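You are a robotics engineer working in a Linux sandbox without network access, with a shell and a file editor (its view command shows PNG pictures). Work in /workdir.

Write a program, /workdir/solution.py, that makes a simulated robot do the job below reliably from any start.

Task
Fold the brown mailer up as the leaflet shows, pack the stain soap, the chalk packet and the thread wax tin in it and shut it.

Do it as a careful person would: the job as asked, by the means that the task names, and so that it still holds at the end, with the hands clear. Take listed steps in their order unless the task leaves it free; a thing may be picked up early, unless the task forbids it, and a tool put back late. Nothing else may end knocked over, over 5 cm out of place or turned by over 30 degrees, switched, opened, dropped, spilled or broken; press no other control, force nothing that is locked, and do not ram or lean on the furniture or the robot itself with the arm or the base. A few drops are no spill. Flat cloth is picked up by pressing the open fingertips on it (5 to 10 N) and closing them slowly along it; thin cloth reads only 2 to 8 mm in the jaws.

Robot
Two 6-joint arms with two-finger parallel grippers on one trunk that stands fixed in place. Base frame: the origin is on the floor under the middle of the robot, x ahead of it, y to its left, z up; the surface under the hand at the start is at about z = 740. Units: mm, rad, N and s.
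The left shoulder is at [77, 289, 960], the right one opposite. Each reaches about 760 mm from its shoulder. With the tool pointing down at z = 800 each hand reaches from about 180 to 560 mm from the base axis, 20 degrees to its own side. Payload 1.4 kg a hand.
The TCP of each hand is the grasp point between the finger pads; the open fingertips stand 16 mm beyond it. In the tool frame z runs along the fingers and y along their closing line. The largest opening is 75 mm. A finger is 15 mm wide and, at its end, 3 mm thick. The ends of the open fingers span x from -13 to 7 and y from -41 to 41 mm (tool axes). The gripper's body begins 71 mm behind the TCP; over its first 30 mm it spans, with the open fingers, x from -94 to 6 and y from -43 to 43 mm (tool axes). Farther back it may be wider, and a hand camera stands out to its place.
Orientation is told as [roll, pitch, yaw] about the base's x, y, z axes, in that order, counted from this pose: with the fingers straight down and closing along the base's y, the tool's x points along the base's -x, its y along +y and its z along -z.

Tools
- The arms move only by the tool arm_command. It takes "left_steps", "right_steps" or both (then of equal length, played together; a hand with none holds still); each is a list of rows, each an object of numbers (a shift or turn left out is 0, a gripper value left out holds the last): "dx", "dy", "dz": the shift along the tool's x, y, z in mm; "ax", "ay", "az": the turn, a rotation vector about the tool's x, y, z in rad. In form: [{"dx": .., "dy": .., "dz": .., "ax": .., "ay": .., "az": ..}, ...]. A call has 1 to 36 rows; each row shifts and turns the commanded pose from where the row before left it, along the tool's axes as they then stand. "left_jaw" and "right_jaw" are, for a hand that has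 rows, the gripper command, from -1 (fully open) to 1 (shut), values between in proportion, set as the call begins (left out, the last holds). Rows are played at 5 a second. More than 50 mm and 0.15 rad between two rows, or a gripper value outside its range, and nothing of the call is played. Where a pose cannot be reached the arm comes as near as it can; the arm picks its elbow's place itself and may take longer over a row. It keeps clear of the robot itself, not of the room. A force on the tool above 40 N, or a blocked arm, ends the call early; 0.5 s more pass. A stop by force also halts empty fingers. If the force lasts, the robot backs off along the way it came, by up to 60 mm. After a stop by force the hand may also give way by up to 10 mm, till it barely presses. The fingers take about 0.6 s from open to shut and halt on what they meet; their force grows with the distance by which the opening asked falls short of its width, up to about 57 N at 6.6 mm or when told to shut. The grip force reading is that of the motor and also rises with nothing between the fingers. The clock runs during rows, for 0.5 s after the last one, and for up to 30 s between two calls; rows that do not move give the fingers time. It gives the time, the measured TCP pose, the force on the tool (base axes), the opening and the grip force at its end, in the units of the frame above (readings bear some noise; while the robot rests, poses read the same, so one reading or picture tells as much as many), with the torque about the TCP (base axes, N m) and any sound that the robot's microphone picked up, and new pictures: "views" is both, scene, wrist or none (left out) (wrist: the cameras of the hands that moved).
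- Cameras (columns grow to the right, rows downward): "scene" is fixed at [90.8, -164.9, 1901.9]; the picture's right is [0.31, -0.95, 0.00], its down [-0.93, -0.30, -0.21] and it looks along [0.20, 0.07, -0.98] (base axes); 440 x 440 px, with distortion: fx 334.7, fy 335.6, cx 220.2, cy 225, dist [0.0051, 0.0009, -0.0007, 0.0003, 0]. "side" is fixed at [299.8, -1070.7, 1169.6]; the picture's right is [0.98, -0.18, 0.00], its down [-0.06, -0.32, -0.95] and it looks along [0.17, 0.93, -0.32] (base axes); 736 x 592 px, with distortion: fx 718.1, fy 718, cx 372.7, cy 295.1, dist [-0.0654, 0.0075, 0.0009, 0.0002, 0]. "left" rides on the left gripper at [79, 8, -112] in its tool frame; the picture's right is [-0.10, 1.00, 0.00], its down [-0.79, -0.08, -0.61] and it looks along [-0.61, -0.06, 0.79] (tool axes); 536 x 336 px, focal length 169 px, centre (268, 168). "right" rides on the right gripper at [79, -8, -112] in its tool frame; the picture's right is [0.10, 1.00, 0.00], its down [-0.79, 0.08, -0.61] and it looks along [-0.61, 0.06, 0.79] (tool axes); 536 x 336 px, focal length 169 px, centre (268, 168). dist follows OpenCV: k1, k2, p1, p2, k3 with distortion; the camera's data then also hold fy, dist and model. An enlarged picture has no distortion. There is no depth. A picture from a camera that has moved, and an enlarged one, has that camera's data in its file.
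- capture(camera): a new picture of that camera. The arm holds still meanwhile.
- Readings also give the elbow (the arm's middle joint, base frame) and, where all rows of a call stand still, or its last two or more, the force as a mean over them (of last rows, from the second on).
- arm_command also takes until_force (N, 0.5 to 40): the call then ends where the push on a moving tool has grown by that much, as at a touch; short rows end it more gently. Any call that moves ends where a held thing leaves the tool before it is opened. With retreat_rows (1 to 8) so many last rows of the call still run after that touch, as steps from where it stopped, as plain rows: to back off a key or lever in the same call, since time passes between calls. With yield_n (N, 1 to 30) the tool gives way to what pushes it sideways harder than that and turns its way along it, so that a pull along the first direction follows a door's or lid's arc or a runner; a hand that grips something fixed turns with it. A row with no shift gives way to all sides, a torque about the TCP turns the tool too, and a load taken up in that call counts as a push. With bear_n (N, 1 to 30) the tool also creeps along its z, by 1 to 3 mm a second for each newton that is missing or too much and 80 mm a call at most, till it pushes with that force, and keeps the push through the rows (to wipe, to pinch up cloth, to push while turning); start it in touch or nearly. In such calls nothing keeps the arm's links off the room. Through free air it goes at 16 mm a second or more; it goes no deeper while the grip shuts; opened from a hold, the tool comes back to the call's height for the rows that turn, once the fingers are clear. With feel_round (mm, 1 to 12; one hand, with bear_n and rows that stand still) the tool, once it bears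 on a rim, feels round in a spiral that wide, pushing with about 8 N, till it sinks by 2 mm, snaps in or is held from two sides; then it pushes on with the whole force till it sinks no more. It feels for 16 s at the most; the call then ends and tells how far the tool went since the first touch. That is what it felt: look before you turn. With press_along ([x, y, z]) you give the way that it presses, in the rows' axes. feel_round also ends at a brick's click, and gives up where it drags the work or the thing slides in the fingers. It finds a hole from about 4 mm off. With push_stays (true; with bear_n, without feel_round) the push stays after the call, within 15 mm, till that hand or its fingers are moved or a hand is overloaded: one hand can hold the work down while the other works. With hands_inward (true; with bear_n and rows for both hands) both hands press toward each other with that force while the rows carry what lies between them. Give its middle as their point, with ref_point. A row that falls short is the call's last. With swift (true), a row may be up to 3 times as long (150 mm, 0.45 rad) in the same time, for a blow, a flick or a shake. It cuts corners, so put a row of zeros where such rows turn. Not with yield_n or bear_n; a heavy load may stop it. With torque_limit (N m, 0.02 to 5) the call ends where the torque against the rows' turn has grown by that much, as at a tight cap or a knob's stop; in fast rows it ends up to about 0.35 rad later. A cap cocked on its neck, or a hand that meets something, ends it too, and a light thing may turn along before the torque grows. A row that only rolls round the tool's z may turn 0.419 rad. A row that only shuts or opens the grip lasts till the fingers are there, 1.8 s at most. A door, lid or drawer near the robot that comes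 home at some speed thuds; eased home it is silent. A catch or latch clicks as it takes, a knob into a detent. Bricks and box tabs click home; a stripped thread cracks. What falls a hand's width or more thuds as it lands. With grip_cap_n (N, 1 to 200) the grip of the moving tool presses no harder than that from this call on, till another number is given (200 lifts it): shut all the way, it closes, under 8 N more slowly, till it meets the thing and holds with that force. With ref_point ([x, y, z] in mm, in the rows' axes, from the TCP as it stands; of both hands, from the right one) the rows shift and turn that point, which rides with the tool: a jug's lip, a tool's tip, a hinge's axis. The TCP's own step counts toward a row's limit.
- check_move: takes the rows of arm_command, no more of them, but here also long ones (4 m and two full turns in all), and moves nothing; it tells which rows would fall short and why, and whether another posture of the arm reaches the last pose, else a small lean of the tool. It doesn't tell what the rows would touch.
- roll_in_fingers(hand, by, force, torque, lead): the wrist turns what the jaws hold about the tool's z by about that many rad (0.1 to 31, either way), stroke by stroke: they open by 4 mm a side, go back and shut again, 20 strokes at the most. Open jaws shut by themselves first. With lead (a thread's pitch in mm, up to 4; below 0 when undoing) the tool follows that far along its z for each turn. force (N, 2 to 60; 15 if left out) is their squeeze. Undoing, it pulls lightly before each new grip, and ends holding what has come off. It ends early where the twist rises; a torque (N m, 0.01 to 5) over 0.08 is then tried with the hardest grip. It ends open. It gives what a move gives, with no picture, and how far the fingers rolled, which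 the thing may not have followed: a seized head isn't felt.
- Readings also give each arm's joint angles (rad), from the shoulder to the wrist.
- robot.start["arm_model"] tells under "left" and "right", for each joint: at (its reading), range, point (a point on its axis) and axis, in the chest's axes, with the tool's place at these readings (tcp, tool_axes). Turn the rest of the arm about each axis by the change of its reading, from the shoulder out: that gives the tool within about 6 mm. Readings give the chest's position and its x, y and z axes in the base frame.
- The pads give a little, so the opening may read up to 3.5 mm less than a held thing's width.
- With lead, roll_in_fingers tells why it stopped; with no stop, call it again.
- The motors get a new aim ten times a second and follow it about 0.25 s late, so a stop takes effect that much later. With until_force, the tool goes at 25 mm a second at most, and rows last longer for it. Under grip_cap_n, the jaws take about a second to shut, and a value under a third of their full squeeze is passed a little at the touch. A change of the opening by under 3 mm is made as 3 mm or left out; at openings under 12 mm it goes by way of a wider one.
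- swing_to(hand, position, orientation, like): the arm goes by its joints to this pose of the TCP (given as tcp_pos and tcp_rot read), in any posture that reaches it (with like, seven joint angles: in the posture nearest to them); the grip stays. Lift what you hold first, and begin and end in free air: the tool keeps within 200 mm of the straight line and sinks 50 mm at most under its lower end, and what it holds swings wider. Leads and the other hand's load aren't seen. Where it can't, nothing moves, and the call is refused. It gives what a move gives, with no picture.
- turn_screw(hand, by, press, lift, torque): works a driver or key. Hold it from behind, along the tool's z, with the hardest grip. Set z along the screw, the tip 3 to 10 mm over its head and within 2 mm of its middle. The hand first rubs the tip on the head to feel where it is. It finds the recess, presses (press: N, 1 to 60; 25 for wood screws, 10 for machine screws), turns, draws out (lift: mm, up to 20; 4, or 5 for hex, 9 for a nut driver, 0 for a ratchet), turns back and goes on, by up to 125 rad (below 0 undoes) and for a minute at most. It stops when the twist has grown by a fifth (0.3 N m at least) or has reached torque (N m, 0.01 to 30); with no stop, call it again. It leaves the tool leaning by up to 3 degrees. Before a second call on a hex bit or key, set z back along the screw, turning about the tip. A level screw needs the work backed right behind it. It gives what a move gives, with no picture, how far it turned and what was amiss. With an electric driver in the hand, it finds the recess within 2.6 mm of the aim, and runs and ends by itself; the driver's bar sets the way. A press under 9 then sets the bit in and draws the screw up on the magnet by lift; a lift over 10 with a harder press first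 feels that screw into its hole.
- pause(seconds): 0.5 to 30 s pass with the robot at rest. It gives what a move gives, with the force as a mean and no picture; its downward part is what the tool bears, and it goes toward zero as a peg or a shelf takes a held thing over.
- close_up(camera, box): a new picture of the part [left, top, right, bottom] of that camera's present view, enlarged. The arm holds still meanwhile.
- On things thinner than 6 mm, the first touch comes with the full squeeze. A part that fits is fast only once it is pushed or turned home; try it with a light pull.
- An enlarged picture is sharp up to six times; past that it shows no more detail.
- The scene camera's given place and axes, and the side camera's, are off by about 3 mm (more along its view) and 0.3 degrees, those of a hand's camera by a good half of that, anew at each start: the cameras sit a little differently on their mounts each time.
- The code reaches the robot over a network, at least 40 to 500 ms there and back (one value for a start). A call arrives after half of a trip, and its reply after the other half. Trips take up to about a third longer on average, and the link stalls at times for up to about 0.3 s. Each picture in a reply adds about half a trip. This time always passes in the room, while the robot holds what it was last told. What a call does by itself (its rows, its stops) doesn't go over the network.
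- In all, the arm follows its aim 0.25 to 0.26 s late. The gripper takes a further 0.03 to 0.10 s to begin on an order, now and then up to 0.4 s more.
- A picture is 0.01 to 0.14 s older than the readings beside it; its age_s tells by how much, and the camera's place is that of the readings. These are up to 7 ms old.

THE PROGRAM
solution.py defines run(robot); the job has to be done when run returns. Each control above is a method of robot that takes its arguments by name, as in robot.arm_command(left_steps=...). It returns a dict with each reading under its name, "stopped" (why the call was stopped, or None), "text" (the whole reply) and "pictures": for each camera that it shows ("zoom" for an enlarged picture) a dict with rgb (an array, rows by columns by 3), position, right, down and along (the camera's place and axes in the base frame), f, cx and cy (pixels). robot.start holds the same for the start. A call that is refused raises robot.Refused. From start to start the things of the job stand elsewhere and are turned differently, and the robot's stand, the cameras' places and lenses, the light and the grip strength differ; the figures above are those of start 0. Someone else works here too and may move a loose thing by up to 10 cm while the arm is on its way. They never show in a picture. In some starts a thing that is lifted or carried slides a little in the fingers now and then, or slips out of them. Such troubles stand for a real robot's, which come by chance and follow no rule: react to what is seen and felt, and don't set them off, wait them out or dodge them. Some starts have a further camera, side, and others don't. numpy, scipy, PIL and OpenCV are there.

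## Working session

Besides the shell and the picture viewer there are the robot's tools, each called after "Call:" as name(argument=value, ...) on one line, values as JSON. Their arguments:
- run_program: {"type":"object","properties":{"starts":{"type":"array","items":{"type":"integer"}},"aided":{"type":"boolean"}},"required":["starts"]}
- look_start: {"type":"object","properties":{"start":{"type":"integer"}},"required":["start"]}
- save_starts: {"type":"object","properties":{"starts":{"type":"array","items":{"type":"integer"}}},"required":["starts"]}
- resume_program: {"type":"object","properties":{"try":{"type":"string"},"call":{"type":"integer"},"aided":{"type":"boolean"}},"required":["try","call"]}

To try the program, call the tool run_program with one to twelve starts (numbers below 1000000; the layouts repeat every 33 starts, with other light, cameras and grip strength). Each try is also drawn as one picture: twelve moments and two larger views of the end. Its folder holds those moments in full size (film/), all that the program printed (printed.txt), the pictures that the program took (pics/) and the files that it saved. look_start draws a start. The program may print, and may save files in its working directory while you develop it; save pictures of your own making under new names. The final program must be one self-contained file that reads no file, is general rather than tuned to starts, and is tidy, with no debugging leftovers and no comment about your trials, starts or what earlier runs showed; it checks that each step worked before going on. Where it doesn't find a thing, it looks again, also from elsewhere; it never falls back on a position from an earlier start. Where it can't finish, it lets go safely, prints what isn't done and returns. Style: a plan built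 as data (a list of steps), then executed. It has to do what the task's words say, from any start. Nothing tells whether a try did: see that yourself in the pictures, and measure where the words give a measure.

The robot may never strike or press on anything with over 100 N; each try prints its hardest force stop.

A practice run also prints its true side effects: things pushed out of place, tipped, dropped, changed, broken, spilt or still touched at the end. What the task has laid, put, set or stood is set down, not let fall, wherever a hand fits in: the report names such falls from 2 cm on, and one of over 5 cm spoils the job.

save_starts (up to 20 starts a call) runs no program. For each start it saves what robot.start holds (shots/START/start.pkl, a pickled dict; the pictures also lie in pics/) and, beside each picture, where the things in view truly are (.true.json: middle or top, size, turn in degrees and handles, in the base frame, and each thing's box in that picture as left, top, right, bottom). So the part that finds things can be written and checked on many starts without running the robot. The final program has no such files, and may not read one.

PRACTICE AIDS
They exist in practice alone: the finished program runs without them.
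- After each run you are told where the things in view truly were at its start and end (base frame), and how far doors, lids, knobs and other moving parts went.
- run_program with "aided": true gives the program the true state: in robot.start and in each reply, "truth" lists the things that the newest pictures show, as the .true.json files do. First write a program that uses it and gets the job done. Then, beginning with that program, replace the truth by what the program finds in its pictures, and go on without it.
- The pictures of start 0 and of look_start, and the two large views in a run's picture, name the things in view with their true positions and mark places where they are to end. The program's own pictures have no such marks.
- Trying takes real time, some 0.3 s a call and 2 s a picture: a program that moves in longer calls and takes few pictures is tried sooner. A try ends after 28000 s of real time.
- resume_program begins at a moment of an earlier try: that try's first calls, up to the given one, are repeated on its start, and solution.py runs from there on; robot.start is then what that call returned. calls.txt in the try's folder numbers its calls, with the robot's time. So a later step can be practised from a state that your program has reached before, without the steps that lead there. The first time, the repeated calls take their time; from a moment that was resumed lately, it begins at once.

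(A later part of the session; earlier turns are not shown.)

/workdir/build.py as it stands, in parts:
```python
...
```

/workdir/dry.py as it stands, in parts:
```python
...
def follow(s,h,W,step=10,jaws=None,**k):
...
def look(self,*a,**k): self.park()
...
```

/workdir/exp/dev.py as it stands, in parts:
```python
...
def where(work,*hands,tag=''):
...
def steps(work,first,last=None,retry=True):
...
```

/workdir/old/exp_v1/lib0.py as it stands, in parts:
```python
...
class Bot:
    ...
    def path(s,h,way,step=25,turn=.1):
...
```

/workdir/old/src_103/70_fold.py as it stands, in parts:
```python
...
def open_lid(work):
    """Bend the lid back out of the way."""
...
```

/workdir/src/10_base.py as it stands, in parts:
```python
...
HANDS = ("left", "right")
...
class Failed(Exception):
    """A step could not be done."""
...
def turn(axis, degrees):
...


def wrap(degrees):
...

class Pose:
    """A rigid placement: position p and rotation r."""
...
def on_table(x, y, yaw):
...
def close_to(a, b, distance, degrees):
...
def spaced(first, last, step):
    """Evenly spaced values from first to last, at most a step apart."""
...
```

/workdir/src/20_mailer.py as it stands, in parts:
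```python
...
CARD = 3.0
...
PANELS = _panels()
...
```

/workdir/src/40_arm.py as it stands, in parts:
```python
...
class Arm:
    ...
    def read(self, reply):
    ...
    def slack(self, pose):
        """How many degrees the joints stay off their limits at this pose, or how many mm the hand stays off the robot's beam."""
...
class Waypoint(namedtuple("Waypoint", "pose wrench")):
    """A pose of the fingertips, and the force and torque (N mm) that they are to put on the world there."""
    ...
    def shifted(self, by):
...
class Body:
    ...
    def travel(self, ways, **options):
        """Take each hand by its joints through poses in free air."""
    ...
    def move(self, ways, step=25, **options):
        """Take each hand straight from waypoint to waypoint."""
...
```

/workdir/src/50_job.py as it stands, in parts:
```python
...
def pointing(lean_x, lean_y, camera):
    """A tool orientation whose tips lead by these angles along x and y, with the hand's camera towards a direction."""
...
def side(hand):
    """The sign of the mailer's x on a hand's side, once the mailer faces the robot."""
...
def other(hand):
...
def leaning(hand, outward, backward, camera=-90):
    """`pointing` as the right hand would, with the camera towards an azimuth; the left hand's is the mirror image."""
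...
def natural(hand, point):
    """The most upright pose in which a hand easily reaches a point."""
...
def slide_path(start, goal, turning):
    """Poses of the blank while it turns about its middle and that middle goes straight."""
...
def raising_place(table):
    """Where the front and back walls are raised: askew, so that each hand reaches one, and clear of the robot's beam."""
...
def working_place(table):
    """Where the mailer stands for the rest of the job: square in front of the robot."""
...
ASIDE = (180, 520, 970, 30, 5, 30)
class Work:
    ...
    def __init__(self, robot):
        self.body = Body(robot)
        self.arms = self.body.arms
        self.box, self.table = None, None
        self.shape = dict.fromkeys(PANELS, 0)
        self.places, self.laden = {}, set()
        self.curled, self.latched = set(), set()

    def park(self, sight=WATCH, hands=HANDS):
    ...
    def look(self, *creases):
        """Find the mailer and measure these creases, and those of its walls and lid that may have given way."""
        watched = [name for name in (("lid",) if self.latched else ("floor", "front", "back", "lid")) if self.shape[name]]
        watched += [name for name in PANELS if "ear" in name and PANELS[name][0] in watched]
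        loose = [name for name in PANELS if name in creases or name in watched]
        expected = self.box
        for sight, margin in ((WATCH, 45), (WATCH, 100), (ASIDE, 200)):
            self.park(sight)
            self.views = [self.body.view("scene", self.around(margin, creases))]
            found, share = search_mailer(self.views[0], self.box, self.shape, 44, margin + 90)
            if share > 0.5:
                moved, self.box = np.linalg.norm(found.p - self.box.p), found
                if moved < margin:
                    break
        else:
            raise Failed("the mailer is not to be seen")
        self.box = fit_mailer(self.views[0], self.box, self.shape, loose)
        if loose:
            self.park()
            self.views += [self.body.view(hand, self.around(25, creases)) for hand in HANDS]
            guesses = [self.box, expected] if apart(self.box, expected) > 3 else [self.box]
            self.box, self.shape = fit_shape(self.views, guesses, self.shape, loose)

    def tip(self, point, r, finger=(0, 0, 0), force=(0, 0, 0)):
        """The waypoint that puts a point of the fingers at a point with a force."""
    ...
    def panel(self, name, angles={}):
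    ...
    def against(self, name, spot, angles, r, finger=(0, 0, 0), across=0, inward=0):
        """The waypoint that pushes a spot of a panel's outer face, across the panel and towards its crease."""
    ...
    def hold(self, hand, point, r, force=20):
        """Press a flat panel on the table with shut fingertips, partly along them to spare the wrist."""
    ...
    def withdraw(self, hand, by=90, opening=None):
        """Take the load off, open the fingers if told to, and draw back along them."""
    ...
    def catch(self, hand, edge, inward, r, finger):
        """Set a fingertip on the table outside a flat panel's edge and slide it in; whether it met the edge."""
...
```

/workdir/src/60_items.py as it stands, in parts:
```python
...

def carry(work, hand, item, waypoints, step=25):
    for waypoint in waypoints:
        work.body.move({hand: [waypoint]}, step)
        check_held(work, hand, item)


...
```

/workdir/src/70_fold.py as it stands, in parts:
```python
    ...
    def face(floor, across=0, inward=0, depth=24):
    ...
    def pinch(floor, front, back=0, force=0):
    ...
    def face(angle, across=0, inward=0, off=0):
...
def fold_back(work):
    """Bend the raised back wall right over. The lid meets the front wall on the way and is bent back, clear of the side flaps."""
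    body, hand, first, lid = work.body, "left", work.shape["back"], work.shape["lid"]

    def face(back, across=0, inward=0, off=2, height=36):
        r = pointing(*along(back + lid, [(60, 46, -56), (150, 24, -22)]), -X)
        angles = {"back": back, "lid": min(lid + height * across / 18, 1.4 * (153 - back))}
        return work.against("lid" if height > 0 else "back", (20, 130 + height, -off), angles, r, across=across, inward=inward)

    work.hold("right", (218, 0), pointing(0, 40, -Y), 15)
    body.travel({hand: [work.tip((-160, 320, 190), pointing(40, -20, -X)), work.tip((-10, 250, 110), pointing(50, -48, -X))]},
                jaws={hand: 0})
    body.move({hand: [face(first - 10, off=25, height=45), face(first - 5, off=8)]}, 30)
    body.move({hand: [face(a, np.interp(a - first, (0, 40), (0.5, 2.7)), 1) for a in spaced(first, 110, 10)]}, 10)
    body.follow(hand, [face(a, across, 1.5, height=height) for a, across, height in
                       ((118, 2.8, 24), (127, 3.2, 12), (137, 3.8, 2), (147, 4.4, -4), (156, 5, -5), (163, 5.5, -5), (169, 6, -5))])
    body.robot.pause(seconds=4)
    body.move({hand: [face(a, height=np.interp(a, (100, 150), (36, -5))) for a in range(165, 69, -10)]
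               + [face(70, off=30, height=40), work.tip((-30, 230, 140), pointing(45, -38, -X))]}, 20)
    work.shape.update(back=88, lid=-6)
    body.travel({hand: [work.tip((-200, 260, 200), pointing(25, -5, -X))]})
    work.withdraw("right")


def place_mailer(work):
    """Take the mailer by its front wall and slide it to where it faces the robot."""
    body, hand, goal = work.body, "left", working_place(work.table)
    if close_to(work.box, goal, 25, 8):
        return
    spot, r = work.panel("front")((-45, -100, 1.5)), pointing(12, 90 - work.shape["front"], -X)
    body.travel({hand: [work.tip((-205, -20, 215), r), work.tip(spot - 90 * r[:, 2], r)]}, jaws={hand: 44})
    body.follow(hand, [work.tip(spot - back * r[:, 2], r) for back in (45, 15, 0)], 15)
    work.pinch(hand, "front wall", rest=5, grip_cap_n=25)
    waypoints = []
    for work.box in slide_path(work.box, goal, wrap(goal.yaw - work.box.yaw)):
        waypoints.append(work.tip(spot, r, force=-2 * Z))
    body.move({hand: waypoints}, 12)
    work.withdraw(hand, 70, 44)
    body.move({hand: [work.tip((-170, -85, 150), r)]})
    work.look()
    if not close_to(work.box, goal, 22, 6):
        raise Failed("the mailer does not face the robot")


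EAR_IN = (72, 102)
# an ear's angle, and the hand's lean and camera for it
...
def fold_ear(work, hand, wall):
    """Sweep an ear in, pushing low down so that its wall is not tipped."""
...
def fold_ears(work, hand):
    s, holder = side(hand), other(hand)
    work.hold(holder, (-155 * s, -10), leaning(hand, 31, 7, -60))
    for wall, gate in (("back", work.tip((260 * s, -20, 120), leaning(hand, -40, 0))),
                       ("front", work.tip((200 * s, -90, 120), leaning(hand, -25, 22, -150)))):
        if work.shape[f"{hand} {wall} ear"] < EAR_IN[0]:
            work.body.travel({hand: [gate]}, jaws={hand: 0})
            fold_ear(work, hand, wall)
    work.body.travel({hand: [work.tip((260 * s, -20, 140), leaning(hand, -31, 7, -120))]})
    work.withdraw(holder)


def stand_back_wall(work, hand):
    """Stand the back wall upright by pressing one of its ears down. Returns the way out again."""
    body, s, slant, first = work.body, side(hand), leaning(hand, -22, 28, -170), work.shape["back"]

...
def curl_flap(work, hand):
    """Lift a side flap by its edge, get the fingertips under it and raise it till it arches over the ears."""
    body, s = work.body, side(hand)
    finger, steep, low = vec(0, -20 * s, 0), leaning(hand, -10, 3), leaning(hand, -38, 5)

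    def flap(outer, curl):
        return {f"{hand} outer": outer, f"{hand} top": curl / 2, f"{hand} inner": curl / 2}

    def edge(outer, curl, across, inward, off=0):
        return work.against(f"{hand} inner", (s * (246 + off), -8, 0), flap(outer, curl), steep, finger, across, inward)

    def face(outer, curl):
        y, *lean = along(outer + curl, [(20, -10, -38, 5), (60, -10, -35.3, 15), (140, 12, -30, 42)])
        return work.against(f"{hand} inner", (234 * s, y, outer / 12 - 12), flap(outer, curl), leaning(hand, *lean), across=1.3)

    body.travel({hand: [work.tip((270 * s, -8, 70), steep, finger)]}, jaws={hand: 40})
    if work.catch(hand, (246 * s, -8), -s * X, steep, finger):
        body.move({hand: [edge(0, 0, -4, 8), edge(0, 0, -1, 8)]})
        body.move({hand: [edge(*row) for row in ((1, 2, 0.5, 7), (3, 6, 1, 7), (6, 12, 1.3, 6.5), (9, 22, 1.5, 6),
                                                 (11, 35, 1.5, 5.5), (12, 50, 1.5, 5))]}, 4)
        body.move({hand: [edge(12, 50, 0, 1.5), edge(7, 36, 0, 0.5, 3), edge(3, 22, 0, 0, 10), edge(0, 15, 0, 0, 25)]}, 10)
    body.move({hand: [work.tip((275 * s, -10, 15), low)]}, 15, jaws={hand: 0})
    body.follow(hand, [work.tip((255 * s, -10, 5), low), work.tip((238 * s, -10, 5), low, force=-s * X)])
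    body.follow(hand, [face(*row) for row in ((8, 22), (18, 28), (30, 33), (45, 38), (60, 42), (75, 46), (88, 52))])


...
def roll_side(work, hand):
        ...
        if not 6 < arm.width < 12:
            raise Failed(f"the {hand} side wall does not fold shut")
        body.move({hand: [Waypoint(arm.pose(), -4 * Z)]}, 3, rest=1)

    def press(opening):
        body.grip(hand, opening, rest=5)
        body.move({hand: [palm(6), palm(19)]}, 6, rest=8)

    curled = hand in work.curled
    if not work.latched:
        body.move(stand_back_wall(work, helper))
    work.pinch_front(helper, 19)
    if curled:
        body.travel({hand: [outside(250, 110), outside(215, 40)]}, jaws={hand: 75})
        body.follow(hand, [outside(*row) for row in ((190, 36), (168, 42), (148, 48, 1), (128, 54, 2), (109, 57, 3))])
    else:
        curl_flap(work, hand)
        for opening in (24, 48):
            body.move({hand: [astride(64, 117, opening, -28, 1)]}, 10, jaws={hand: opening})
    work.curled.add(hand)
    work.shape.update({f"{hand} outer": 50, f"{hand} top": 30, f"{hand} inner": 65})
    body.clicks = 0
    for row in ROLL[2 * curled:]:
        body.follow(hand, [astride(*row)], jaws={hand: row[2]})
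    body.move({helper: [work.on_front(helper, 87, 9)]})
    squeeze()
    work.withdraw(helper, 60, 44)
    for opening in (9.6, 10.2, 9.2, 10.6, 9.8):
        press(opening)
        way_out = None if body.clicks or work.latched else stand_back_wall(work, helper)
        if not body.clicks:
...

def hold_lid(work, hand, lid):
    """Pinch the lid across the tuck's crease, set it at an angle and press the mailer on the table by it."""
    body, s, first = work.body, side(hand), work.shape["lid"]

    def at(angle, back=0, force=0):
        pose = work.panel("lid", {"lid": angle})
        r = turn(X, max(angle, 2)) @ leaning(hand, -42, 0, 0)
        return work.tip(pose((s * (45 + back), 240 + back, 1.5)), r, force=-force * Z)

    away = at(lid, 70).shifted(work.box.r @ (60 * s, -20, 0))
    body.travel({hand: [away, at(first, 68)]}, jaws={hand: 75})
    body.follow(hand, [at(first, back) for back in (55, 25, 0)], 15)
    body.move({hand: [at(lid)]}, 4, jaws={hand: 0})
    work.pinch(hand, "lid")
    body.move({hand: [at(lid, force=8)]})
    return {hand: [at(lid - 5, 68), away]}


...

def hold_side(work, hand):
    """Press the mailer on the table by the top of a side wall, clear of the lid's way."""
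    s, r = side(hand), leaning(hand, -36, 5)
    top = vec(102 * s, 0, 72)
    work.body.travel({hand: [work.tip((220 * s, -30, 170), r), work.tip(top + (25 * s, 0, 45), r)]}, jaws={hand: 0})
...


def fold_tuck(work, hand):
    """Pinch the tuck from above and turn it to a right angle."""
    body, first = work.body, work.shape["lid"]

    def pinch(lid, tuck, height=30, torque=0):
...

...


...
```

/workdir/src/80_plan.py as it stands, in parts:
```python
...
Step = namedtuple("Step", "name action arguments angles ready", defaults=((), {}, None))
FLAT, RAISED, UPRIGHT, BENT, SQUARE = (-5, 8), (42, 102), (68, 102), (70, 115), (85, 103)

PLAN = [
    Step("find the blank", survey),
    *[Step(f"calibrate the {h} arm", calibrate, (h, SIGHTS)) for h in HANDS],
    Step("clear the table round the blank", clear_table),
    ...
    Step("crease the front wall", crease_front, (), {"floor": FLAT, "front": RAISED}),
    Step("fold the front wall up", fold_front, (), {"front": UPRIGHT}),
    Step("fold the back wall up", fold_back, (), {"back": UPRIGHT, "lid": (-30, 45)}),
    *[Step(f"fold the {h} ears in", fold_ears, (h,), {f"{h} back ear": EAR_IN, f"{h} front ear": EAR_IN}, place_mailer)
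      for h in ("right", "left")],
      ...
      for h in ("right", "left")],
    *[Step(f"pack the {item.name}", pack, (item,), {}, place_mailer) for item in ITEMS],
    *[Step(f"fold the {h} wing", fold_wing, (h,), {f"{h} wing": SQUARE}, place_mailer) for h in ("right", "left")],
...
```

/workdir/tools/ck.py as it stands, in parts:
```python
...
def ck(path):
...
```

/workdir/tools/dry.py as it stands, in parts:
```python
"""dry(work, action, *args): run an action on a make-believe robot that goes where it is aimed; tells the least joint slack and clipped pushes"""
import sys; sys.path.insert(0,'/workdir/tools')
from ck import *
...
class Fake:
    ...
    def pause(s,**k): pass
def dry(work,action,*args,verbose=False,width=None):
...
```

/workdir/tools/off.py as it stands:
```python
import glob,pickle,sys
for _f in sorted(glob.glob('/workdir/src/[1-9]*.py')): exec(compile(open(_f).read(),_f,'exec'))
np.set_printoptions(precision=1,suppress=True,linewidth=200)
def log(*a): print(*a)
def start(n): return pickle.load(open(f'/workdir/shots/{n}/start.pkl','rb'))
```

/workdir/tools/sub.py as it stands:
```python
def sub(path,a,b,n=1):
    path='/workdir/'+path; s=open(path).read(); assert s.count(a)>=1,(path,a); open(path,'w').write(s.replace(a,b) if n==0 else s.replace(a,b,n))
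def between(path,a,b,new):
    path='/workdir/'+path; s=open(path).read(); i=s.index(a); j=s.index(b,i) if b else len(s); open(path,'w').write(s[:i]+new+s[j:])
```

```bash
cd /workdir; cp -r src old/src_108; cat > /tmp/e.py <<'EOF'
import sys; sys.path.insert(0,'/workdir/tools')
from sub import *
F='src/70_fold.py'
sub(F,'"""Bend the raised back wall right over. The lid meets the front wall on the way and is bent back, clear of the side flaps."""',
 '"""Bend the raised back wall far over. The fingertips begin on the lid and slide down to the wall, so as not to bend the lid."""')
sub(F,'"lid": min(lid + height * across / 18, 1.4 * (153 - back))}','"lid": lid + max(height, 0) * across / 18}')
sub(F,'((118, 2.8, 24), (127, 3.2, 12), (137, 3.8, 2), (147, 4.4, -4), (156, 5, -5), (163, 5.5, -5), (169, 6, -5))])\n    body.robot.pause(seconds=4)',
      '((118, 2.8, 24), (127, 3.2, 12), (135, 3.8, 2), (142, 4.4, -4), (147, 5, -5))])\n    body.robot.pause(seconds=15)')
sub(F,'for a in range(165, 69, -10)]\n               + [face(70, off=30','for a in range(140, 69, -10)]\n               + [face(70, off=30')
sub(F,'work.shape.update(back=88, lid=-6)','work.shape["back"] = 85')
between(F,'def place_mailer','EAR_IN =','''def shift_mailer(work, hand, goal, x, lean):
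    """Take the mailer by its front wall and slide it to a place, unless it stands there."""
    if close_to(work.box, goal, 25, 8):
        return
    body, s = work.body, side(hand)
    spot, r = work.panel("front")((x, -100, 1.5)), turn(X, 90 - work.shape["front"]) @ pointing(lean, 0, -X)
    work.park(ASIDE, [other(hand)])
    body.travel({hand: [work.tip(spot - 90 * r[:, 2] + (130 * s, 25, 85), r), work.tip(spot - 90 * r[:, 2], r)]}, jaws={hand: 44})
    body.follow(hand, [work.tip(spot - back * r[:, 2], r) for back in (45, 15, 0)], 15)
    work.pinch(hand, "front wall", rest=5, grip_cap_n=25)
    waypoints = []
    for work.box in slide_path(work.box, goal, wrap(goal.yaw - work.box.yaw)):
        waypoints.append(work.tip(spot, r, force=-2 * Z))
    body.move({hand: waypoints}, 12)
    work.withdraw(hand, 70, 44)
    body.move({hand: [work.tip((170 * s, -85, 150), r)]})
    work.look()
    if not close_to(work.box, goal, 22, 6):
        raise Failed("the mailer has not come to its place")


def place_askew(work):
    if work.shape["front"] > RAISED[0]:
        shift_mailer(work, "right", raising_place(work.table), 45, 25)


def place_square(work):
    shift_mailer(work, "left", working_place(work.table), -45, 12)


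''')
sub('src/80_plan.py','place_mailer','place_square',0)
sub('src/80_plan.py','{"front": UPRIGHT})','{"front": UPRIGHT}, place_askew)')
sub('src/80_plan.py','"lid": (-30, 45)})','"lid": (-30, 45)}, place_askew)')
sub('src/60_items.py','''    for waypoint in waypoints:
        work.body.move({hand: [waypoint]}, step)
        check_held''','''    arm = work.arms[hand]
    for waypoint in waypoints:
        way = [next((p for p in (pose.shifted(x * X) for x in range(0, 91, 10)) if arm.slack(p) > 6), pose)
               for pose in between(arm.goal, [waypoint.pose], 50, 0.2)[:-1]]
        work.body.move({hand: [*map(Waypoint, way), waypoint]}, step)
        check_held''')
sub('src/60_items.py','def carry(work, hand, item, waypoints, step=25):\n','def carry(work, hand, item, waypoints, step=25):\n    """Take a held thing from waypoint to waypoint, giving the robot\'s beam a berth."""\n')
EOF
python3 /tmp/e.py; python3 build.py all >/dev/null; cat > /tmp/d7.py <<'EOF'
import sys; sys.path.insert(0,'/workdir/tools')
from dry import *
for front in (50,58,70,85):
  for d in ((0,0,0),(60,0,20),(-60,0,20),(0,90,20),(0,-90,-20),(90,0,-20),(-90,30,0),(60,60,20),(-50,-70,25),(-50,-70,-25)):
    w=ck(f'runs/104_start10/ck_fold_back.pkl'); w.shape['front']=front
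    g=raising_place(w.table); w.box=on_table(g.p[0]+d[0],g.p[1]+d[1],g.yaw+d[2]); 
    a=dry(w,place_askew)
    w=ck(f'runs/104_start10/ck_fold_back.pkl'); w.shape['front']=front
    w.box=on_table(g.p[0]+d[0],g.p[1]+d[1],g.yaw+d[2]); 
    b=dry(w,place_square) if front>60 else ''
    print(front,d,a if d!=(0,0,0) else '','|',b)
EOF
sed -i 's/    return err or .%.0f(j%d %s:%d)/    if not notes: return err or "-"\n&/' tools/dry.py; python3 /tmp/d7.py
```

```text
50 (0, 0, 0)  | 
50 (60, 0, 20) 17(j3 l:124) | 
50 (-60, 0, 20) 17(j3 l:124) | 
50 (0, 90, 20) 17(j3 l:124) | 
50 (0, -90, -20) 6(j2 r:107) | 
50 (90, 0, -20) 17(j3 l:124) | 
50 (-90, 30, 0) 7(j2 r:107) | 
50 (60, 60, 20) 17(j3 l:124) | 
50 (-50, -70, 25) 17(j3 l:124) | 
50 (-50, -70, -25) 5(j2 r:107) | 
58 (0, 0, 0)  | 
58 (60, 0, 20) 17(j3 l:124) | 
58 (-60, 0, 20) 17(j3 l:124) | 
58 (0, 90, 20) 17(j3 l:124) | 
58 (0, -90, -20) 17(j3 l:124) | 
58 (90, 0, -20) 17(j3 l:124) | 
58 (-90, 30, 0) 17(j3 l:124) | 
58 (60, 60, 20) 17(j3 l:124) | 
58 (-50, -70, 25) 17(j3 l:124) | 
58 (-50, -70, -25) 13(j2 r:108) | 
70 (0, 0, 0)  | 12(j3 l:107)
70 (60, 0, 20) 17(j3 l:124) | the left hand cannot reach [ 394. -111.  864.] @[127, 107]
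70 (-60, 0, 20) 17(j3 l:124) | the left hand cannot reach [ 274. -111.  864.] @[127, 107]
70 (0, 90, 20) 17(j3 l:124) | 5(j3 l:107)
70 (0, -90, -20) 17(j3 l:124) | 13(j3 r:124)
70 (90, 0, -20) 17(j3 l:124) | 13(j3 r:124)
70 (-90, 30, 0) 17(j3 l:124) | 8(j3 l:107)
70 (60, 60, 20) 17(j3 l:124) | the left hand cannot reach [394. -51. 864.] @[127, 107]
70 (-50, -70, 25) 17(j3 l:124) | the left hand cannot reach [ 165. -152.  949.] @[127, 107]
70 (-50, -70, -25) 17(j3 l:124) | 13(j3 r:124)
85 (0, 0, 0)  | 13(j3 r:124)
85 (60, 0, 20) the right hand cannot reach [602. -89. 949.] @[123, 107] | 12(j3 l:107)
85 (-60, 0, 20) 17(j3 l:124) | 13(j3 r:124)
85 (0, 90, 20) the right hand cannot reach [542.   1. 949.] @[123, 107] | 13(j3 r:124)
85 (0, -90, -20) 17(j3 l:124) | 13(j3 r:124)
85 (90, 0, -20) 5(j3 r:107) | 13(j3 r:124)
85 (-90, 30, 0) 17(j3 l:124) | 13(j3 r:124)
85 (60, 60, 20) the right hand cannot reach [602. -29. 949.] @[123, 107] | 13(j3 r:124)
85 (-50, -70, 25) 17(j3 l:124) | the left hand cannot reach [ 295. -156.  871.] @[127, 107]
85 (-50, -70, -25) 17(j3 l:124) | 13(j3 r:124)
```

```bash
cd /workdir; cat > /tmp/e.py <<'EOF'
import sys; sys.path.insert(0,'/workdir/tools')
from sub import *
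F='src/70_fold.py'
between(F,'def shift_mailer','EAR_IN =','''def shift_mailer(work, goal):
    """Take the mailer by its front wall and slide it to a place, unless it stands there."""
    if close_to(work.box, goal, 25, 8):
        return
    body, path = work.body, slide_path(work.box, goal, wrap(goal.yaw - work.box.yaw))
    for lean, hand in product((12, 25, 38, 0, -15), HANDS):
        s = side(hand)
        grip = Pose(work.panel("front")((45 * s, -100, 1.5)), turn(X, 90 - work.shape["front"]) @ pointing(lean, 0, -X))
        over = grip * Pose(-90 * Z)
        way_in = [work.box * Pose((205 * s, -20, 215), grip.r)] * int(work.where(hand)[1] > -40) + [work.box * over]
        way_out = goal * Pose((170 * s, -85, 150), grip.r)
        if min(map(work.arms[hand].slack, way_in + [box * grip for box in path[::3]] + [goal * over, way_out])) > 5:
            break
    else:
        raise Failed("the mailer's front wall is out of reach")
    work.park(ASIDE, [other(hand)])
    body.travel({hand: map(Waypoint, way_in)}, jaws={hand: 44})
    body.follow(hand, [Waypoint(work.box * grip * Pose(-back * Z)) for back in (45, 15, 0)], 15)
    work.pinch(hand, "front wall", rest=5, grip_cap_n=25)
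    body.move({hand: [Waypoint(box * grip, -2 * Z) for box in path]}, 12)
    work.box = goal
    work.withdraw(hand, 70, 44)
    body.move({hand: [Waypoint(way_out)]})
    work.look()
    if not close_to(work.box, goal, 22, 6):
        raise Failed("the mailer has not come to its place")


def place_askew(work):
    if work.shape["front"] > RAISED[0]:
        shift_mailer(work, raising_place(work.table))


def place_square(work):
    shift_mailer(work, working_place(work.table))


''')
EOF
python3 /tmp/e.py; python3 build.py all >/dev/null; cat > /tmp/d7.py <<'EOF'
import sys; sys.path.insert(0,'/workdir/tools')
from dry import *
import off
def choice(w,f):
    got=[]; p=w.pinch; w.pinch=lambda h,*a,**k: got.append((h[0],round(np.degrees(np.arcsin((w.box.r.T@w.arms[h].goal.r)[0,2])))))
    return dry(w,f),got
for front in (55,70,85):
  for d in ((0,0,0),(60,0,20),(-60,0,20),(0,90,20),(0,-90,-20),(90,0,-20),(-90,30,0),(60,60,20),(-50,-70,25),(-50,-70,-25)):
    out=[]
    for f,base in ((place_askew,raising_place),(place_square,raising_place),(place_square,working_place)):
        w=ck(f'runs/104_start10/ck_fold_back.pkl'); w.shape['front']=front
        g=base(w.table); w.box=on_table(g.p[0]+d[0],g.p[1]+d[1],g.yaw+d[2]); 
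        out.append(choice(w,f))
    print(front,d,*out)
EOF
python3 /tmp/d7.py
```

```text
55 (0, 0, 0) ('-', []) ("the mailer's front wall is out of reach @[134, 114]", []) ('-', [])
55 (60, 0, 20) ('17(j3 l:124)', [('r', 12)]) ("the mailer's front wall is out of reach @[134, 114]", []) ("the mailer's front wall is out of reach @[134, 114]", [])
55 (-60, 0, 20) ('17(j3 l:124)', [('r', 12)]) ("the mailer's front wall is out of reach @[134, 114]", []) ("the mailer's front wall is out of reach @[134, 114]", [])
55 (0, 90, 20) ('17(j3 l:124)', [('r', 12)]) ("the mailer's front wall is out of reach @[134, 114]", []) ("the mailer's front wall is out of reach @[134, 114]", [])
55 (0, -90, -20) ('17(j3 l:124)', [('r', 12)]) ("the mailer's front wall is out of reach @[134, 114]", []) ("the mailer's front wall is out of reach @[134, 114]", [])
55 (90, 0, -20) ('17(j3 l:124)', [('r', 12)]) ("the mailer's front wall is out of reach @[134, 114]", []) ("the mailer's front wall is out of reach @[134, 114]", [])
55 (-90, 30, 0) ('17(j3 l:124)', [('r', 12)]) ("the mailer's front wall is out of reach @[134, 114]", []) ("the mailer's front wall is out of reach @[134, 114]", [])
55 (60, 60, 20) ('17(j3 l:124)', [('r', 12)]) ("the mailer's front wall is out of reach @[134, 114]", []) ("the mailer's front wall is out of reach @[134, 114]", [])
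55 (-50, -70, 25) ('17(j3 l:124)', [('r', 12)]) ("the mailer's front wall is out of reach @[134, 114]", []) ("the mailer's front wall is out of reach @[134, 114]", [])
55 (-50, -70, -25) ('14(j2 r:117)', [('r', 0)]) ("the mailer's front wall is out of reach @[134, 114]", []) ("the mailer's front wall is out of reach @[134, 114]", [])
70 (0, 0, 0) ('-', []) ("the mailer's front wall is out of reach @[134, 114]", []) ('-', [])
70 (60, 0, 20) ('17(j3 l:124)', [('r', 12)]) ("the mailer's front wall is out of reach @[134, 114]", []) ("the mailer's front wall is out of reach @[134, 114]", [])
70 (-60, 0, 20) ('17(j3 l:124)', [('r', 12)]) ("the mailer's front wall is out of reach @[134, 114]", []) ("the mailer's front wall is out of reach @[134, 114]", [])
70 (0, 90, 20) ('17(j3 l:124)', [('r', 12)]) ("the mailer's front wall is out of reach @[134, 114]", []) ("the mailer's front wall is out of reach @[134, 114]", [])
70 (0, -90, -20) ('17(j3 l:124)', [('r', 12)]) ("the mailer's front wall is out of reach @[134, 114]", []) ("the mailer's front wall is out of reach @[134, 114]", [])
70 (90, 0, -20) ('17(j3 l:124)', [('r', 12)]) ("the mailer's front wall is out of reach @[134, 114]", []) ("the mailer's front wall is out of reach @[134, 114]", [])
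70 (-90, 30, 0) ('17(j3 l:124)', [('r', 12)]) ("the mailer's front wall is out of reach @[134, 114]", []) ("the mailer's front wall is out of reach @[134, 114]", [])
70 (60, 60, 20) ('17(j3 l:124)', [('r', 12)]) ("the mailer's front wall is out of reach @[134, 114]", []) ("the mailer's front wall is out of reach @[134, 114]", [])
70 (-50, -70, 25) ('17(j3 l:124)', [('r', 12)]) ("the mailer's front wall is out of reach @[134, 114]", []) ("the mailer's front wall is out of reach @[134, 114]", [])
70 (-50, -70, -25) ('17(j3 l:124)', [('r', 12)]) ("the mailer's front wall is out of reach @[134, 114]", []) ("the mailer's front wall is out of reach @[134, 114]", [])
85 (0, 0, 0) ('-', []) ('13(j3 r:124)', [('l', 12)]) ('-', [])
85 (60, 0, 20) ('12(j3 l:116)', [('l', 12)]) ('12(j3 l:116)', [('l', 12)]) ('13(j3 r:124)', [('l', 12)])
85 (-60, 0, 20) ('13(j3 r:124)', [('l', 12)]) ('9(j3 l:116)', [('l', 0)]) ('13(j3 r:124)', [('l', 0)])
85 (0, 90, 20) ('13(j3 r:124)', [('l', 12)]) ('13(j3 r:124)', [('l', 12)]) ('13(j3 r:124)', [('l', 12)])
85 (0, -90, -20) ('13(j3 r:124)', [('l', 12)]) ('13(j3 r:124)', [('l', 12)]) ('13(j3 r:124)', [('l', 12)])
85 (90, 0, -20) ('13(j3 r:124)', [('l', 12)]) ('13(j3 r:124)', [('l', 12)]) ('13(j3 r:124)', [('l', 12)])
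85 (-90, 30, 0) ('17(j3 l:124)', [('r', 12)]) ('13(j3 r:124)', [('l', 0)]) ("the mailer's front wall is out of reach @[134, 114]", [])
85 (60, 60, 20) ('13(j3 r:124)', [('l', 12)]) ('13(j3 r:124)', [('l', 12)]) ('13(j3 r:124)', [('l', 12)])
85 (-50, -70, 25) ('17(j3 l:124)', [('r', 12)]) ("the mailer's front wall is out of reach @[134, 114]", []) ('13(j3 r:124)', [('l', 0)])
85 (-50, -70, -25) ('13(j3 r:124)', [('l', 12)]) ('13(j3 r:124)', [('l', 12)]) ('13(j3 r:124)', [('l', 12)])
```

```bash
cd /workdir; cat > /tmp/e.py <<'EOF'
import sys; sys.path.insert(0,'/workdir/tools')
from sub import *
F='src/70_fold.py'
sub(F,'''    body, path = work.body, slide_path(work.box, goal, wrap(goal.yaw - work.box.yaw))
    for lean, hand in product((12, 25, 38, 0, -15), HANDS):
        s = side(hand)
        grip = Pose(work.panel("front")((45 * s, -100, 1.5)), turn(X, 90 - work.shape["front"]) @ pointing(lean, 0, -X))
''','''    body, path, first = work.body, slide_path(work.box, goal, wrap(goal.yaw - work.box.yaw)), work.shape["front"]
    for front, lean, hand in product((np.clip(87, first, first + 15), first, first + 18), (12, 25, 38, 0, -15), HANDS):
        s = side(hand)
        spot = work.panel("front", {"front": (first + front) / 2})((45 * s, -100, 1.5))
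        grip = Pose(spot, turn(X, 90 - front) @ pointing(lean, 0, -X))
''')
sub(F,'way_in = [work.box * Pose((205 * s, -20, 215), grip.r)] * int(work.where(hand)[1] > -40) + [work.box * over]',
 'gate = natural(hand, work.box((205 * s, -20, 215)))\n        way_in = [gate] * int(work.where(hand)[1] > -40) + [work.box * over]')
sub(F,'jaws={hand: 44})\n    body.follow(hand, [Waypoint(work.box * grip','jaws={hand: 50})\n    body.follow(hand, [Waypoint(work.box * grip')
EOF
python3 /tmp/e.py; python3 build.py all >/dev/null;  python3 /tmp/d7.py | sed -e "s/\"the mailer's front wall is out of reach @[^\"]*\"/NO/g" -e "s/'[0-9]*(j[^']*', //g"
```

```text
55 (0, 0, 0) ('-', []) ([('l', 12)]) ('-', [])
55 (60, 0, 20) ([('r', 12)]) ([('l', 25)]) ([('l', 12)])
55 (-60, 0, 20) ([('r', 12)]) (NO, []) (NO, [])
55 (0, 90, 20) ([('r', 12)]) (NO, []) ([('l', 0)])
55 (0, -90, -20) ([('r', 12)]) ([('l', 12)]) ([('l', 12)])
55 (90, 0, -20) ([('r', 12)]) ([('l', 12)]) ([('l', 12)])
55 (-90, 30, 0) ([('r', 12)]) (NO, []) (NO, [])
55 (60, 60, 20) ([('r', 12)]) ([('l', 25)]) ([('l', 12)])
55 (-50, -70, 25) ([('r', 12)]) (NO, []) (NO, [])
55 (-50, -70, -25) ([('r', 12)]) (NO, []) ([('l', 25)])
70 (0, 0, 0) ('-', []) ([('l', 12)]) ('-', [])
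70 (60, 0, 20) ([('l', 12)]) ([('l', 12)]) ([('l', 12)])
70 (-60, 0, 20) ([('l', 12)]) ([('l', 0)]) ([('l', -15)])
70 (0, 90, 20) ([('l', 12)]) ([('l', 12)]) ([('l', 12)])
70 (0, -90, -20) ([('l', 12)]) ([('l', 12)]) ([('l', 12)])
70 (90, 0, -20) ([('l', 12)]) ([('l', 12)]) ([('l', 12)])
70 (-90, 30, 0) ([('r', 12)]) ([('l', 0)]) (NO, [])
70 (60, 60, 20) ([('l', 12)]) ([('l', 12)]) ([('l', 12)])
70 (-50, -70, 25) ([('r', 12)]) (NO, []) ([('l', 0)])
70 (-50, -70, -25) ([('r', 12)]) ([('l', 0)]) ([('l', 12)])
85 (0, 0, 0) ('-', []) ([('l', 12)]) ('-', [])
85 (60, 0, 20) ([('l', 12)]) ([('l', 12)]) ([('l', 12)])
85 (-60, 0, 20) ([('l', 12)]) ([('l', 0)]) ([('l', 0)])
85 (0, 90, 20) ([('l', 12)]) ([('l', 12)]) ([('l', 12)])
85 (0, -90, -20) ([('l', 12)]) ([('l', 12)]) ([('l', 12)])
85 (90, 0, -20) ([('l', 12)]) ([('l', 12)]) ([('l', 12)])
85 (-90, 30, 0) ([('r', 12)]) ([('l', 0)]) ([('l', 12)])
85 (60, 60, 20) ([('l', 12)]) ([('l', 12)]) ([('l', 12)])
85 (-50, -70, 25) ([('l', 12)]) ([('l', 12)]) ([('l', 0)])
85 (-50, -70, -25) ([('l', 12)]) ([('l', 12)]) ([('l', 12)])
```

```bash
cd /workdir; cat > /tmp/e.py <<'EOF'
import sys; sys.path.insert(0,'/workdir/tools')
from sub import *
F='src/70_fold.py'
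sub(F,'''    s, holder = side(hand), other(hand)
    work.hold(holder, (-155 * s, -10), leaning(hand, 31, 7, -60))
    for wall, gate in (("back", work.tip((260 * s, -20, 120), leaning(hand, -40, 0))),
                       ("front", work.tip((200 * s, -90, 120), leaning(hand, -25, 22, -150)))):
        if work.shape[f"{hand} {wall} ear"] < EAR_IN[0]:
            work.body.travel({hand: [gate]}, jaws={hand: 0})
            fold_ear(work, hand, wall)
''','''    s, holder = side(hand), other(hand)
    gates = {"back": work.tip((260 * s, -20, 120), leaning(hand, -40, 0)),
             "front": work.tip((200 * s, -90, 120), leaning(hand, -25, 22, -150))}
    walls = [wall for wall in gates if work.shape[f"{hand} {wall} ear"] < EAR_IN[0]]
    if not walls:
        return
    if holder in work.latched:
        hold_side(work, holder)
    else:
        work.hold(holder, (-155 * s, -10), leaning(hand, 31, 7, -60))
    for wall in walls:
        work.body.travel({hand: [gates[wall]]}, jaws={hand: 0})
        fold_ear(work, hand, wall)
''')
sub(F,'''    if work.catch(hand, (246 * s, -8), -s * X, steep, finger):''','''    if work.panel(f"{hand} inner")((246 * s, 0, 0))[2] < 15 and work.catch(hand, (246 * s, -8), -s * X, steep, finger):''')
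sub(F,'''    curled = hand in work.curled
''','''    curled = work.shape[f"{hand} top"] + work.shape[f"{hand} inner"] > 45
    if not curled and work.shape[f"{hand} outer"] < 20:
        fold_ears(work, hand)
''')
sub(F,'    work.curled.add(hand)\n','')
sub(F,'ROLL[2 * curled:]','ROLL[2 if curled else 0:]')
# hold_side moves up
s=open('/workdir/'+F).read(); i=s.index('def hold_side'); j=s.index('def fold_tuck'); hs=s[i:j]; s=s[:i]+s[j:]
s=s.replace('EAR_IN = ',hs+'EAR_IN = ',1)
s=s.replace('def hold_lid','''def open_lid(work, hand):
    """Bend the lid back a little, so that its wing is out of the way of the second side flap."""
    body, s, first = work.body, side(hand), work.shape["lid"]

    def face(lid, force=0, off=3):
        r = leaning(hand, -20, np.interp(lid, (-50, 25), (48, 56)))
        return work.against("lid", (40 * s, 240, CARD + off), {"lid": lid}, r, across=-force)

    gate = work.tip((170 * s, -30, 170), leaning(hand, -20, 48))
    hold_side(work, other(hand))
    body.travel({hand: [gate, face(first, off=45)]}, jaws={hand: 0})
    body.follow(hand, [face(first, off=15)] + [face(a, 1.3) for a in spaced(first - 8, -26, 10)], 15)
    body.move({hand: [face(a, off=8) for a in range(-25, 6, 10)] + [face(10, off=30), gate]}, 20)
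    work.shape["lid"] = -7
    work.withdraw(other(hand), 70)


def hold_lid''',1)
open('/workdir/'+F,'w').write(s)
J='src/50_job.py'
sub(J,'''        self.places, self.laden = {}, set()
        self.curled, self.latched = set(), set()''','''        self.places, self.laden, self.latched = {}, set(), set()''')
sub(J,'''        loose = [name for name in PANELS if name in creases or name in watched]
''','''        locked = [f"{hand} {name}" for hand in self.latched for name in ("top", "inner", "front ear", "back ear")]
        loose = [name for name in PANELS if name in (*creases, *watched) and name not in locked]
''')
P='src/80_plan.py'
between(P,'FLAT, RAISED','PLAN = [','''FLAT, RAISED, UPRIGHT, BENT, SQUARE = (-5, 8), (42, 102), (68, 102), (70, 115), (85, 103)
EARS = {h: {f"{h} back ear": EAR_IN, f"{h} front ear": EAR_IN} for h in HANDS}
ROLLED = {h: {f"{h} outer": SQUARE, f"{h} top": BENT, f"{h} inner": BENT, **EARS[h]} for h in HANDS}

''')
between(P,'    *[Step(f"fold the {h} ears in"','    *[Step(f"pack the','''    *[Step(f"fold the {h} ears in", fold_ears, (h,), EARS[h], place_square) for h in ("right", "left")],
    Step("roll the right side wall in", roll_side, ("right",), ROLLED["right"], place_square),
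    Step("bend the lid out of the way", open_lid, ("left",), {"lid": (-30, 1)}, place_square),
    Step("roll the left side wall in", roll_side, ("left",), ROLLED["left"], place_square),
''')
EOF
python3 /tmp/e.py; python3 build.py all >/dev/null; cat > /tmp/d8.py <<'EOF'
import sys; sys.path.insert(0,'/workdir/tools')
from dry import *
for s in (10,6,1):
    w=ck(f'runs/104_start{s}/ck_roll_side_l.pkl'); print(dry(w,open_lid,'left',verbose=s==10))
    w=ck(f'runs/104_start{s}/ck_roll_side_l.pkl'); w.shape['left front ear']=60; w.shape['left back ear']=60; print(dry(w,roll_side,'left'))
    w=ck(f'runs/104_start{s}/ck_pack_tin.pkl')
EOF
python3 /tmp/d8.py
cat > exp/t1.py <<'EOF'
def experiment(work,nxt):
    global TRACE,STOP
    def tr(f,l,n):
        if f=='fold_ear':
            fr=sys._getframe(2)
            while fr.f_code.co_name!='fold_ear': fr=fr.f_back
            return 4 if fr.f_locals['wall']=='front' and fr.f_locals['hand']=='right' else 0
        return 0
    TRACE=tr
    steps(work,nxt,'roll_side_l')
EOF
python3 build.py t1 104_start10:fold_back 104_start12:fold_back
```

```text
   ('hold_side', 143, 'r') slack 19 (j3) load 0.021 push 0.0
   ('hold_side', 144, 'r') slack 48 (j3) load 0.022 push 0.0
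   ('hold_side', 145, 'r') slack 54 (j4) load 0.158 push 13.7
   ('open_lid', 320, 'l') slack 23 (j3) load 0.016 push 0.0
   ('open_lid', 321, 'l') slack 45 (j2) load 0.027 push 1.3
   ('open_lid', 322, 'l') slack 23 (j2) load 0.018 push 0.0
   ('withdraw', 205, 'r') slack 40 (j3) load 0.131 push 10.9
19(j3 r:143)
the left side wall does not fold shut @[283, 258]
20(j3 r:143)
the left side wall does not fold shut @[283, 258]
19(j3 r:143)
the left side wall does not fold shut @[283, 258]
try 104_start10 call 172 time 360.6
try 104_start12 call 165 time 377.1
```

Call:
resume_program(try="104_start10", call=172, aided=true)

```text
start 10: the program ran to its end; ended at 1043 s after 428 calls; force stops 0; side effects: none; picture: runs/109_start10/film.png
truly, at the start (base frame, mm): brown mailer middle [356.0, -152.0, 741.0], turned -81.0 degrees; stain soap middle [274.0, 190.0, 749.0], turned -127.0 degrees; brown mailer inside top [360.0, -152.0, 743.0], turned -81.0 degrees; chalk packet middle [461.0, 257.0, 748.0], turned -2.0 degrees; thread wax tin middle [445.0, -458.0, 748.0], turned -133.0 degrees; brown mailer left inner wall middle [322.0, 58.0, 741.0], turned to 0.0 degrees (shut 90.0, open 0.0); brown mailer left wall top middle [328.0, 21.0, 741.0], turned to 0.0 degrees (shut 90.0, open 0.0); brown mailer left outer wall middle [334.0, -16.0, 741.0], turned to 0.0 degrees (shut 90.0, open 0.0); brown mailer left front ear middle [242.0, -41.0, 741.0], turned to -0.0 degrees (shut 90.0, open 0.0); brown mailer front wall middle [261.0, -167.0, 741.0], turned to 0.0 degrees (shut 90.0, open 0.0); brown mailer left back ear middle [429.0, -11.0, 741.0], turned to 0.0 degrees (shut 90.0, open 0.0); brown mailer right front ear middle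 [282.0, -293.0, 741.0], turned to -0.0 degrees (shut 90.0, open 0.0); brown mailer right outer wall middle [378.0, -289.0, 741.0], turned to 0.0 degrees (shut 90.0, open 0.0); brown mailer back wall middle [451.0, -137.0, 741.0], turned to -0.0 degrees (shut 90.0, open 0.0); brown mailer right wall top middle [384.0, -326.0, 741.0], turned to 0.0 degrees (shut 90.0, open 0.0); brown mailer right back ear middle [469.0, -263.0, 741.0], turned to 0.0 degrees (shut 90.0, open 0.0)
truly, at the end (base frame, mm): brown mailer middle [396.0, 27.0, 741.0], turned -85.0 degrees; stain soap middle [301.0, 370.0, 749.0], turned 134.0 degrees; brown mailer inside top [400.0, 28.0, 743.0], turned -85.0 degrees; chalk packet middle [437.0, 369.0, 748.0], turned 10.0 degrees; thread wax tin middle [445.0, -458.0, 748.0], turned -133.0 degrees; brown mailer left lid wing middle [445.0, 150.0, 871.0], turned to 0.3 degrees (shut 90.0, open 0.0); brown mailer tuck flap middle [457.0, 33.0, 961.0], turned to 0.0 degrees (shut 90.0, open 0.0); brown mailer right lid wing middle [468.0, -84.0, 871.0], turned to -1.4 degrees (shut 90.0, open 0.0); brown mailer left front ear middle [352.0, 124.0, 775.0], turned to 89.1 degrees (shut 90.0, open 0.0); brown mailer right wall top middle [405.0, -72.0, 811.0], turned to 84.2 degrees (shut 90.0, open 0.0); brown mailer left inner wall middle [375.0, 240.0, 742.0], turned to -0.3 degrees (shut 90.0, open 0.0); brown mailer left wall top middle [379.0, 202.0, 742.0], turned to -0.0 degrees (shut 90.0, open 0.0); brown mailer left back ear middle [420.0, 130.0, 775.0], turned to 91.0 degrees (shut 90.0, open 0.0); brown mailer right front ear middle [371.0, -76.0, 775.0], turned to 89.5 degrees (shut 90.0, open 0.0); brown mailer lid middle [457.0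, 33.0, 870.0], turned to -0.3 degrees (shut 90.0, open 0.0); brown mailer left outer wall middle [383.0, 165.0, 742.0], turned to 0.2 degrees (shut 90.0, open 0.0)
truly, parts that move: brown mailer left inner wall turns from 90 (shut) to 0 (open) degrees: 0 at the start, -0.3 to 0 on the way, -0.3 at the end; brown mailer left wall top turns from 90 (shut) to 0 (open) degrees: 0 at the start, 0 to 0.9 on the way, -0 at the end; brown mailer left outer wall turns from 90 (shut) to 0 (open) degrees: 0 at the start, -0.1 to 0.3 on the way, 0.2 at the end; brown mailer left front ear turns from 90 (shut) to 0 (open) degrees: -0 at the start, -5.2 to 152.7 on the way, 89.1 at the end; brown mailer front wall turns from 90 (shut) to 0 (open) degrees: 0 at the start, 0 to 89.2 on the way, 89.2 at the end; brown mailer left back ear turns from 90 (shut) to 0 (open) degrees: 0 at the start, -14 to 155.7 on the way, 91 at the end; brown mailer right front ear turns from 90 (shut) to 0 (open) degrees: -0 at the start, -5.2 to 151.6 on the way, 89.5 at the end; brown mailer right outer wall turns from 90 (shut) to 0 (open) degrees: 0 at the start, -0.1 to 90.4 on the way, 89.6 at the end
Trouble at 'bend the lid out of the way': the lid stands at 4 degrees.
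Trouble at 'bend the lid out of the way': the lid stands at 4 degrees.
Trouble at 'bend the lid out of the way': the lid stands at 4 degrees.
Trouble at 'bend the lid out of the way': the lid stands at 4 degrees.
Trouble at 'bend the lid out of the way': the lid stands at 4 degrees.
Trouble at 'bend the lid out of the way': the lid stands at 3 degrees.
```

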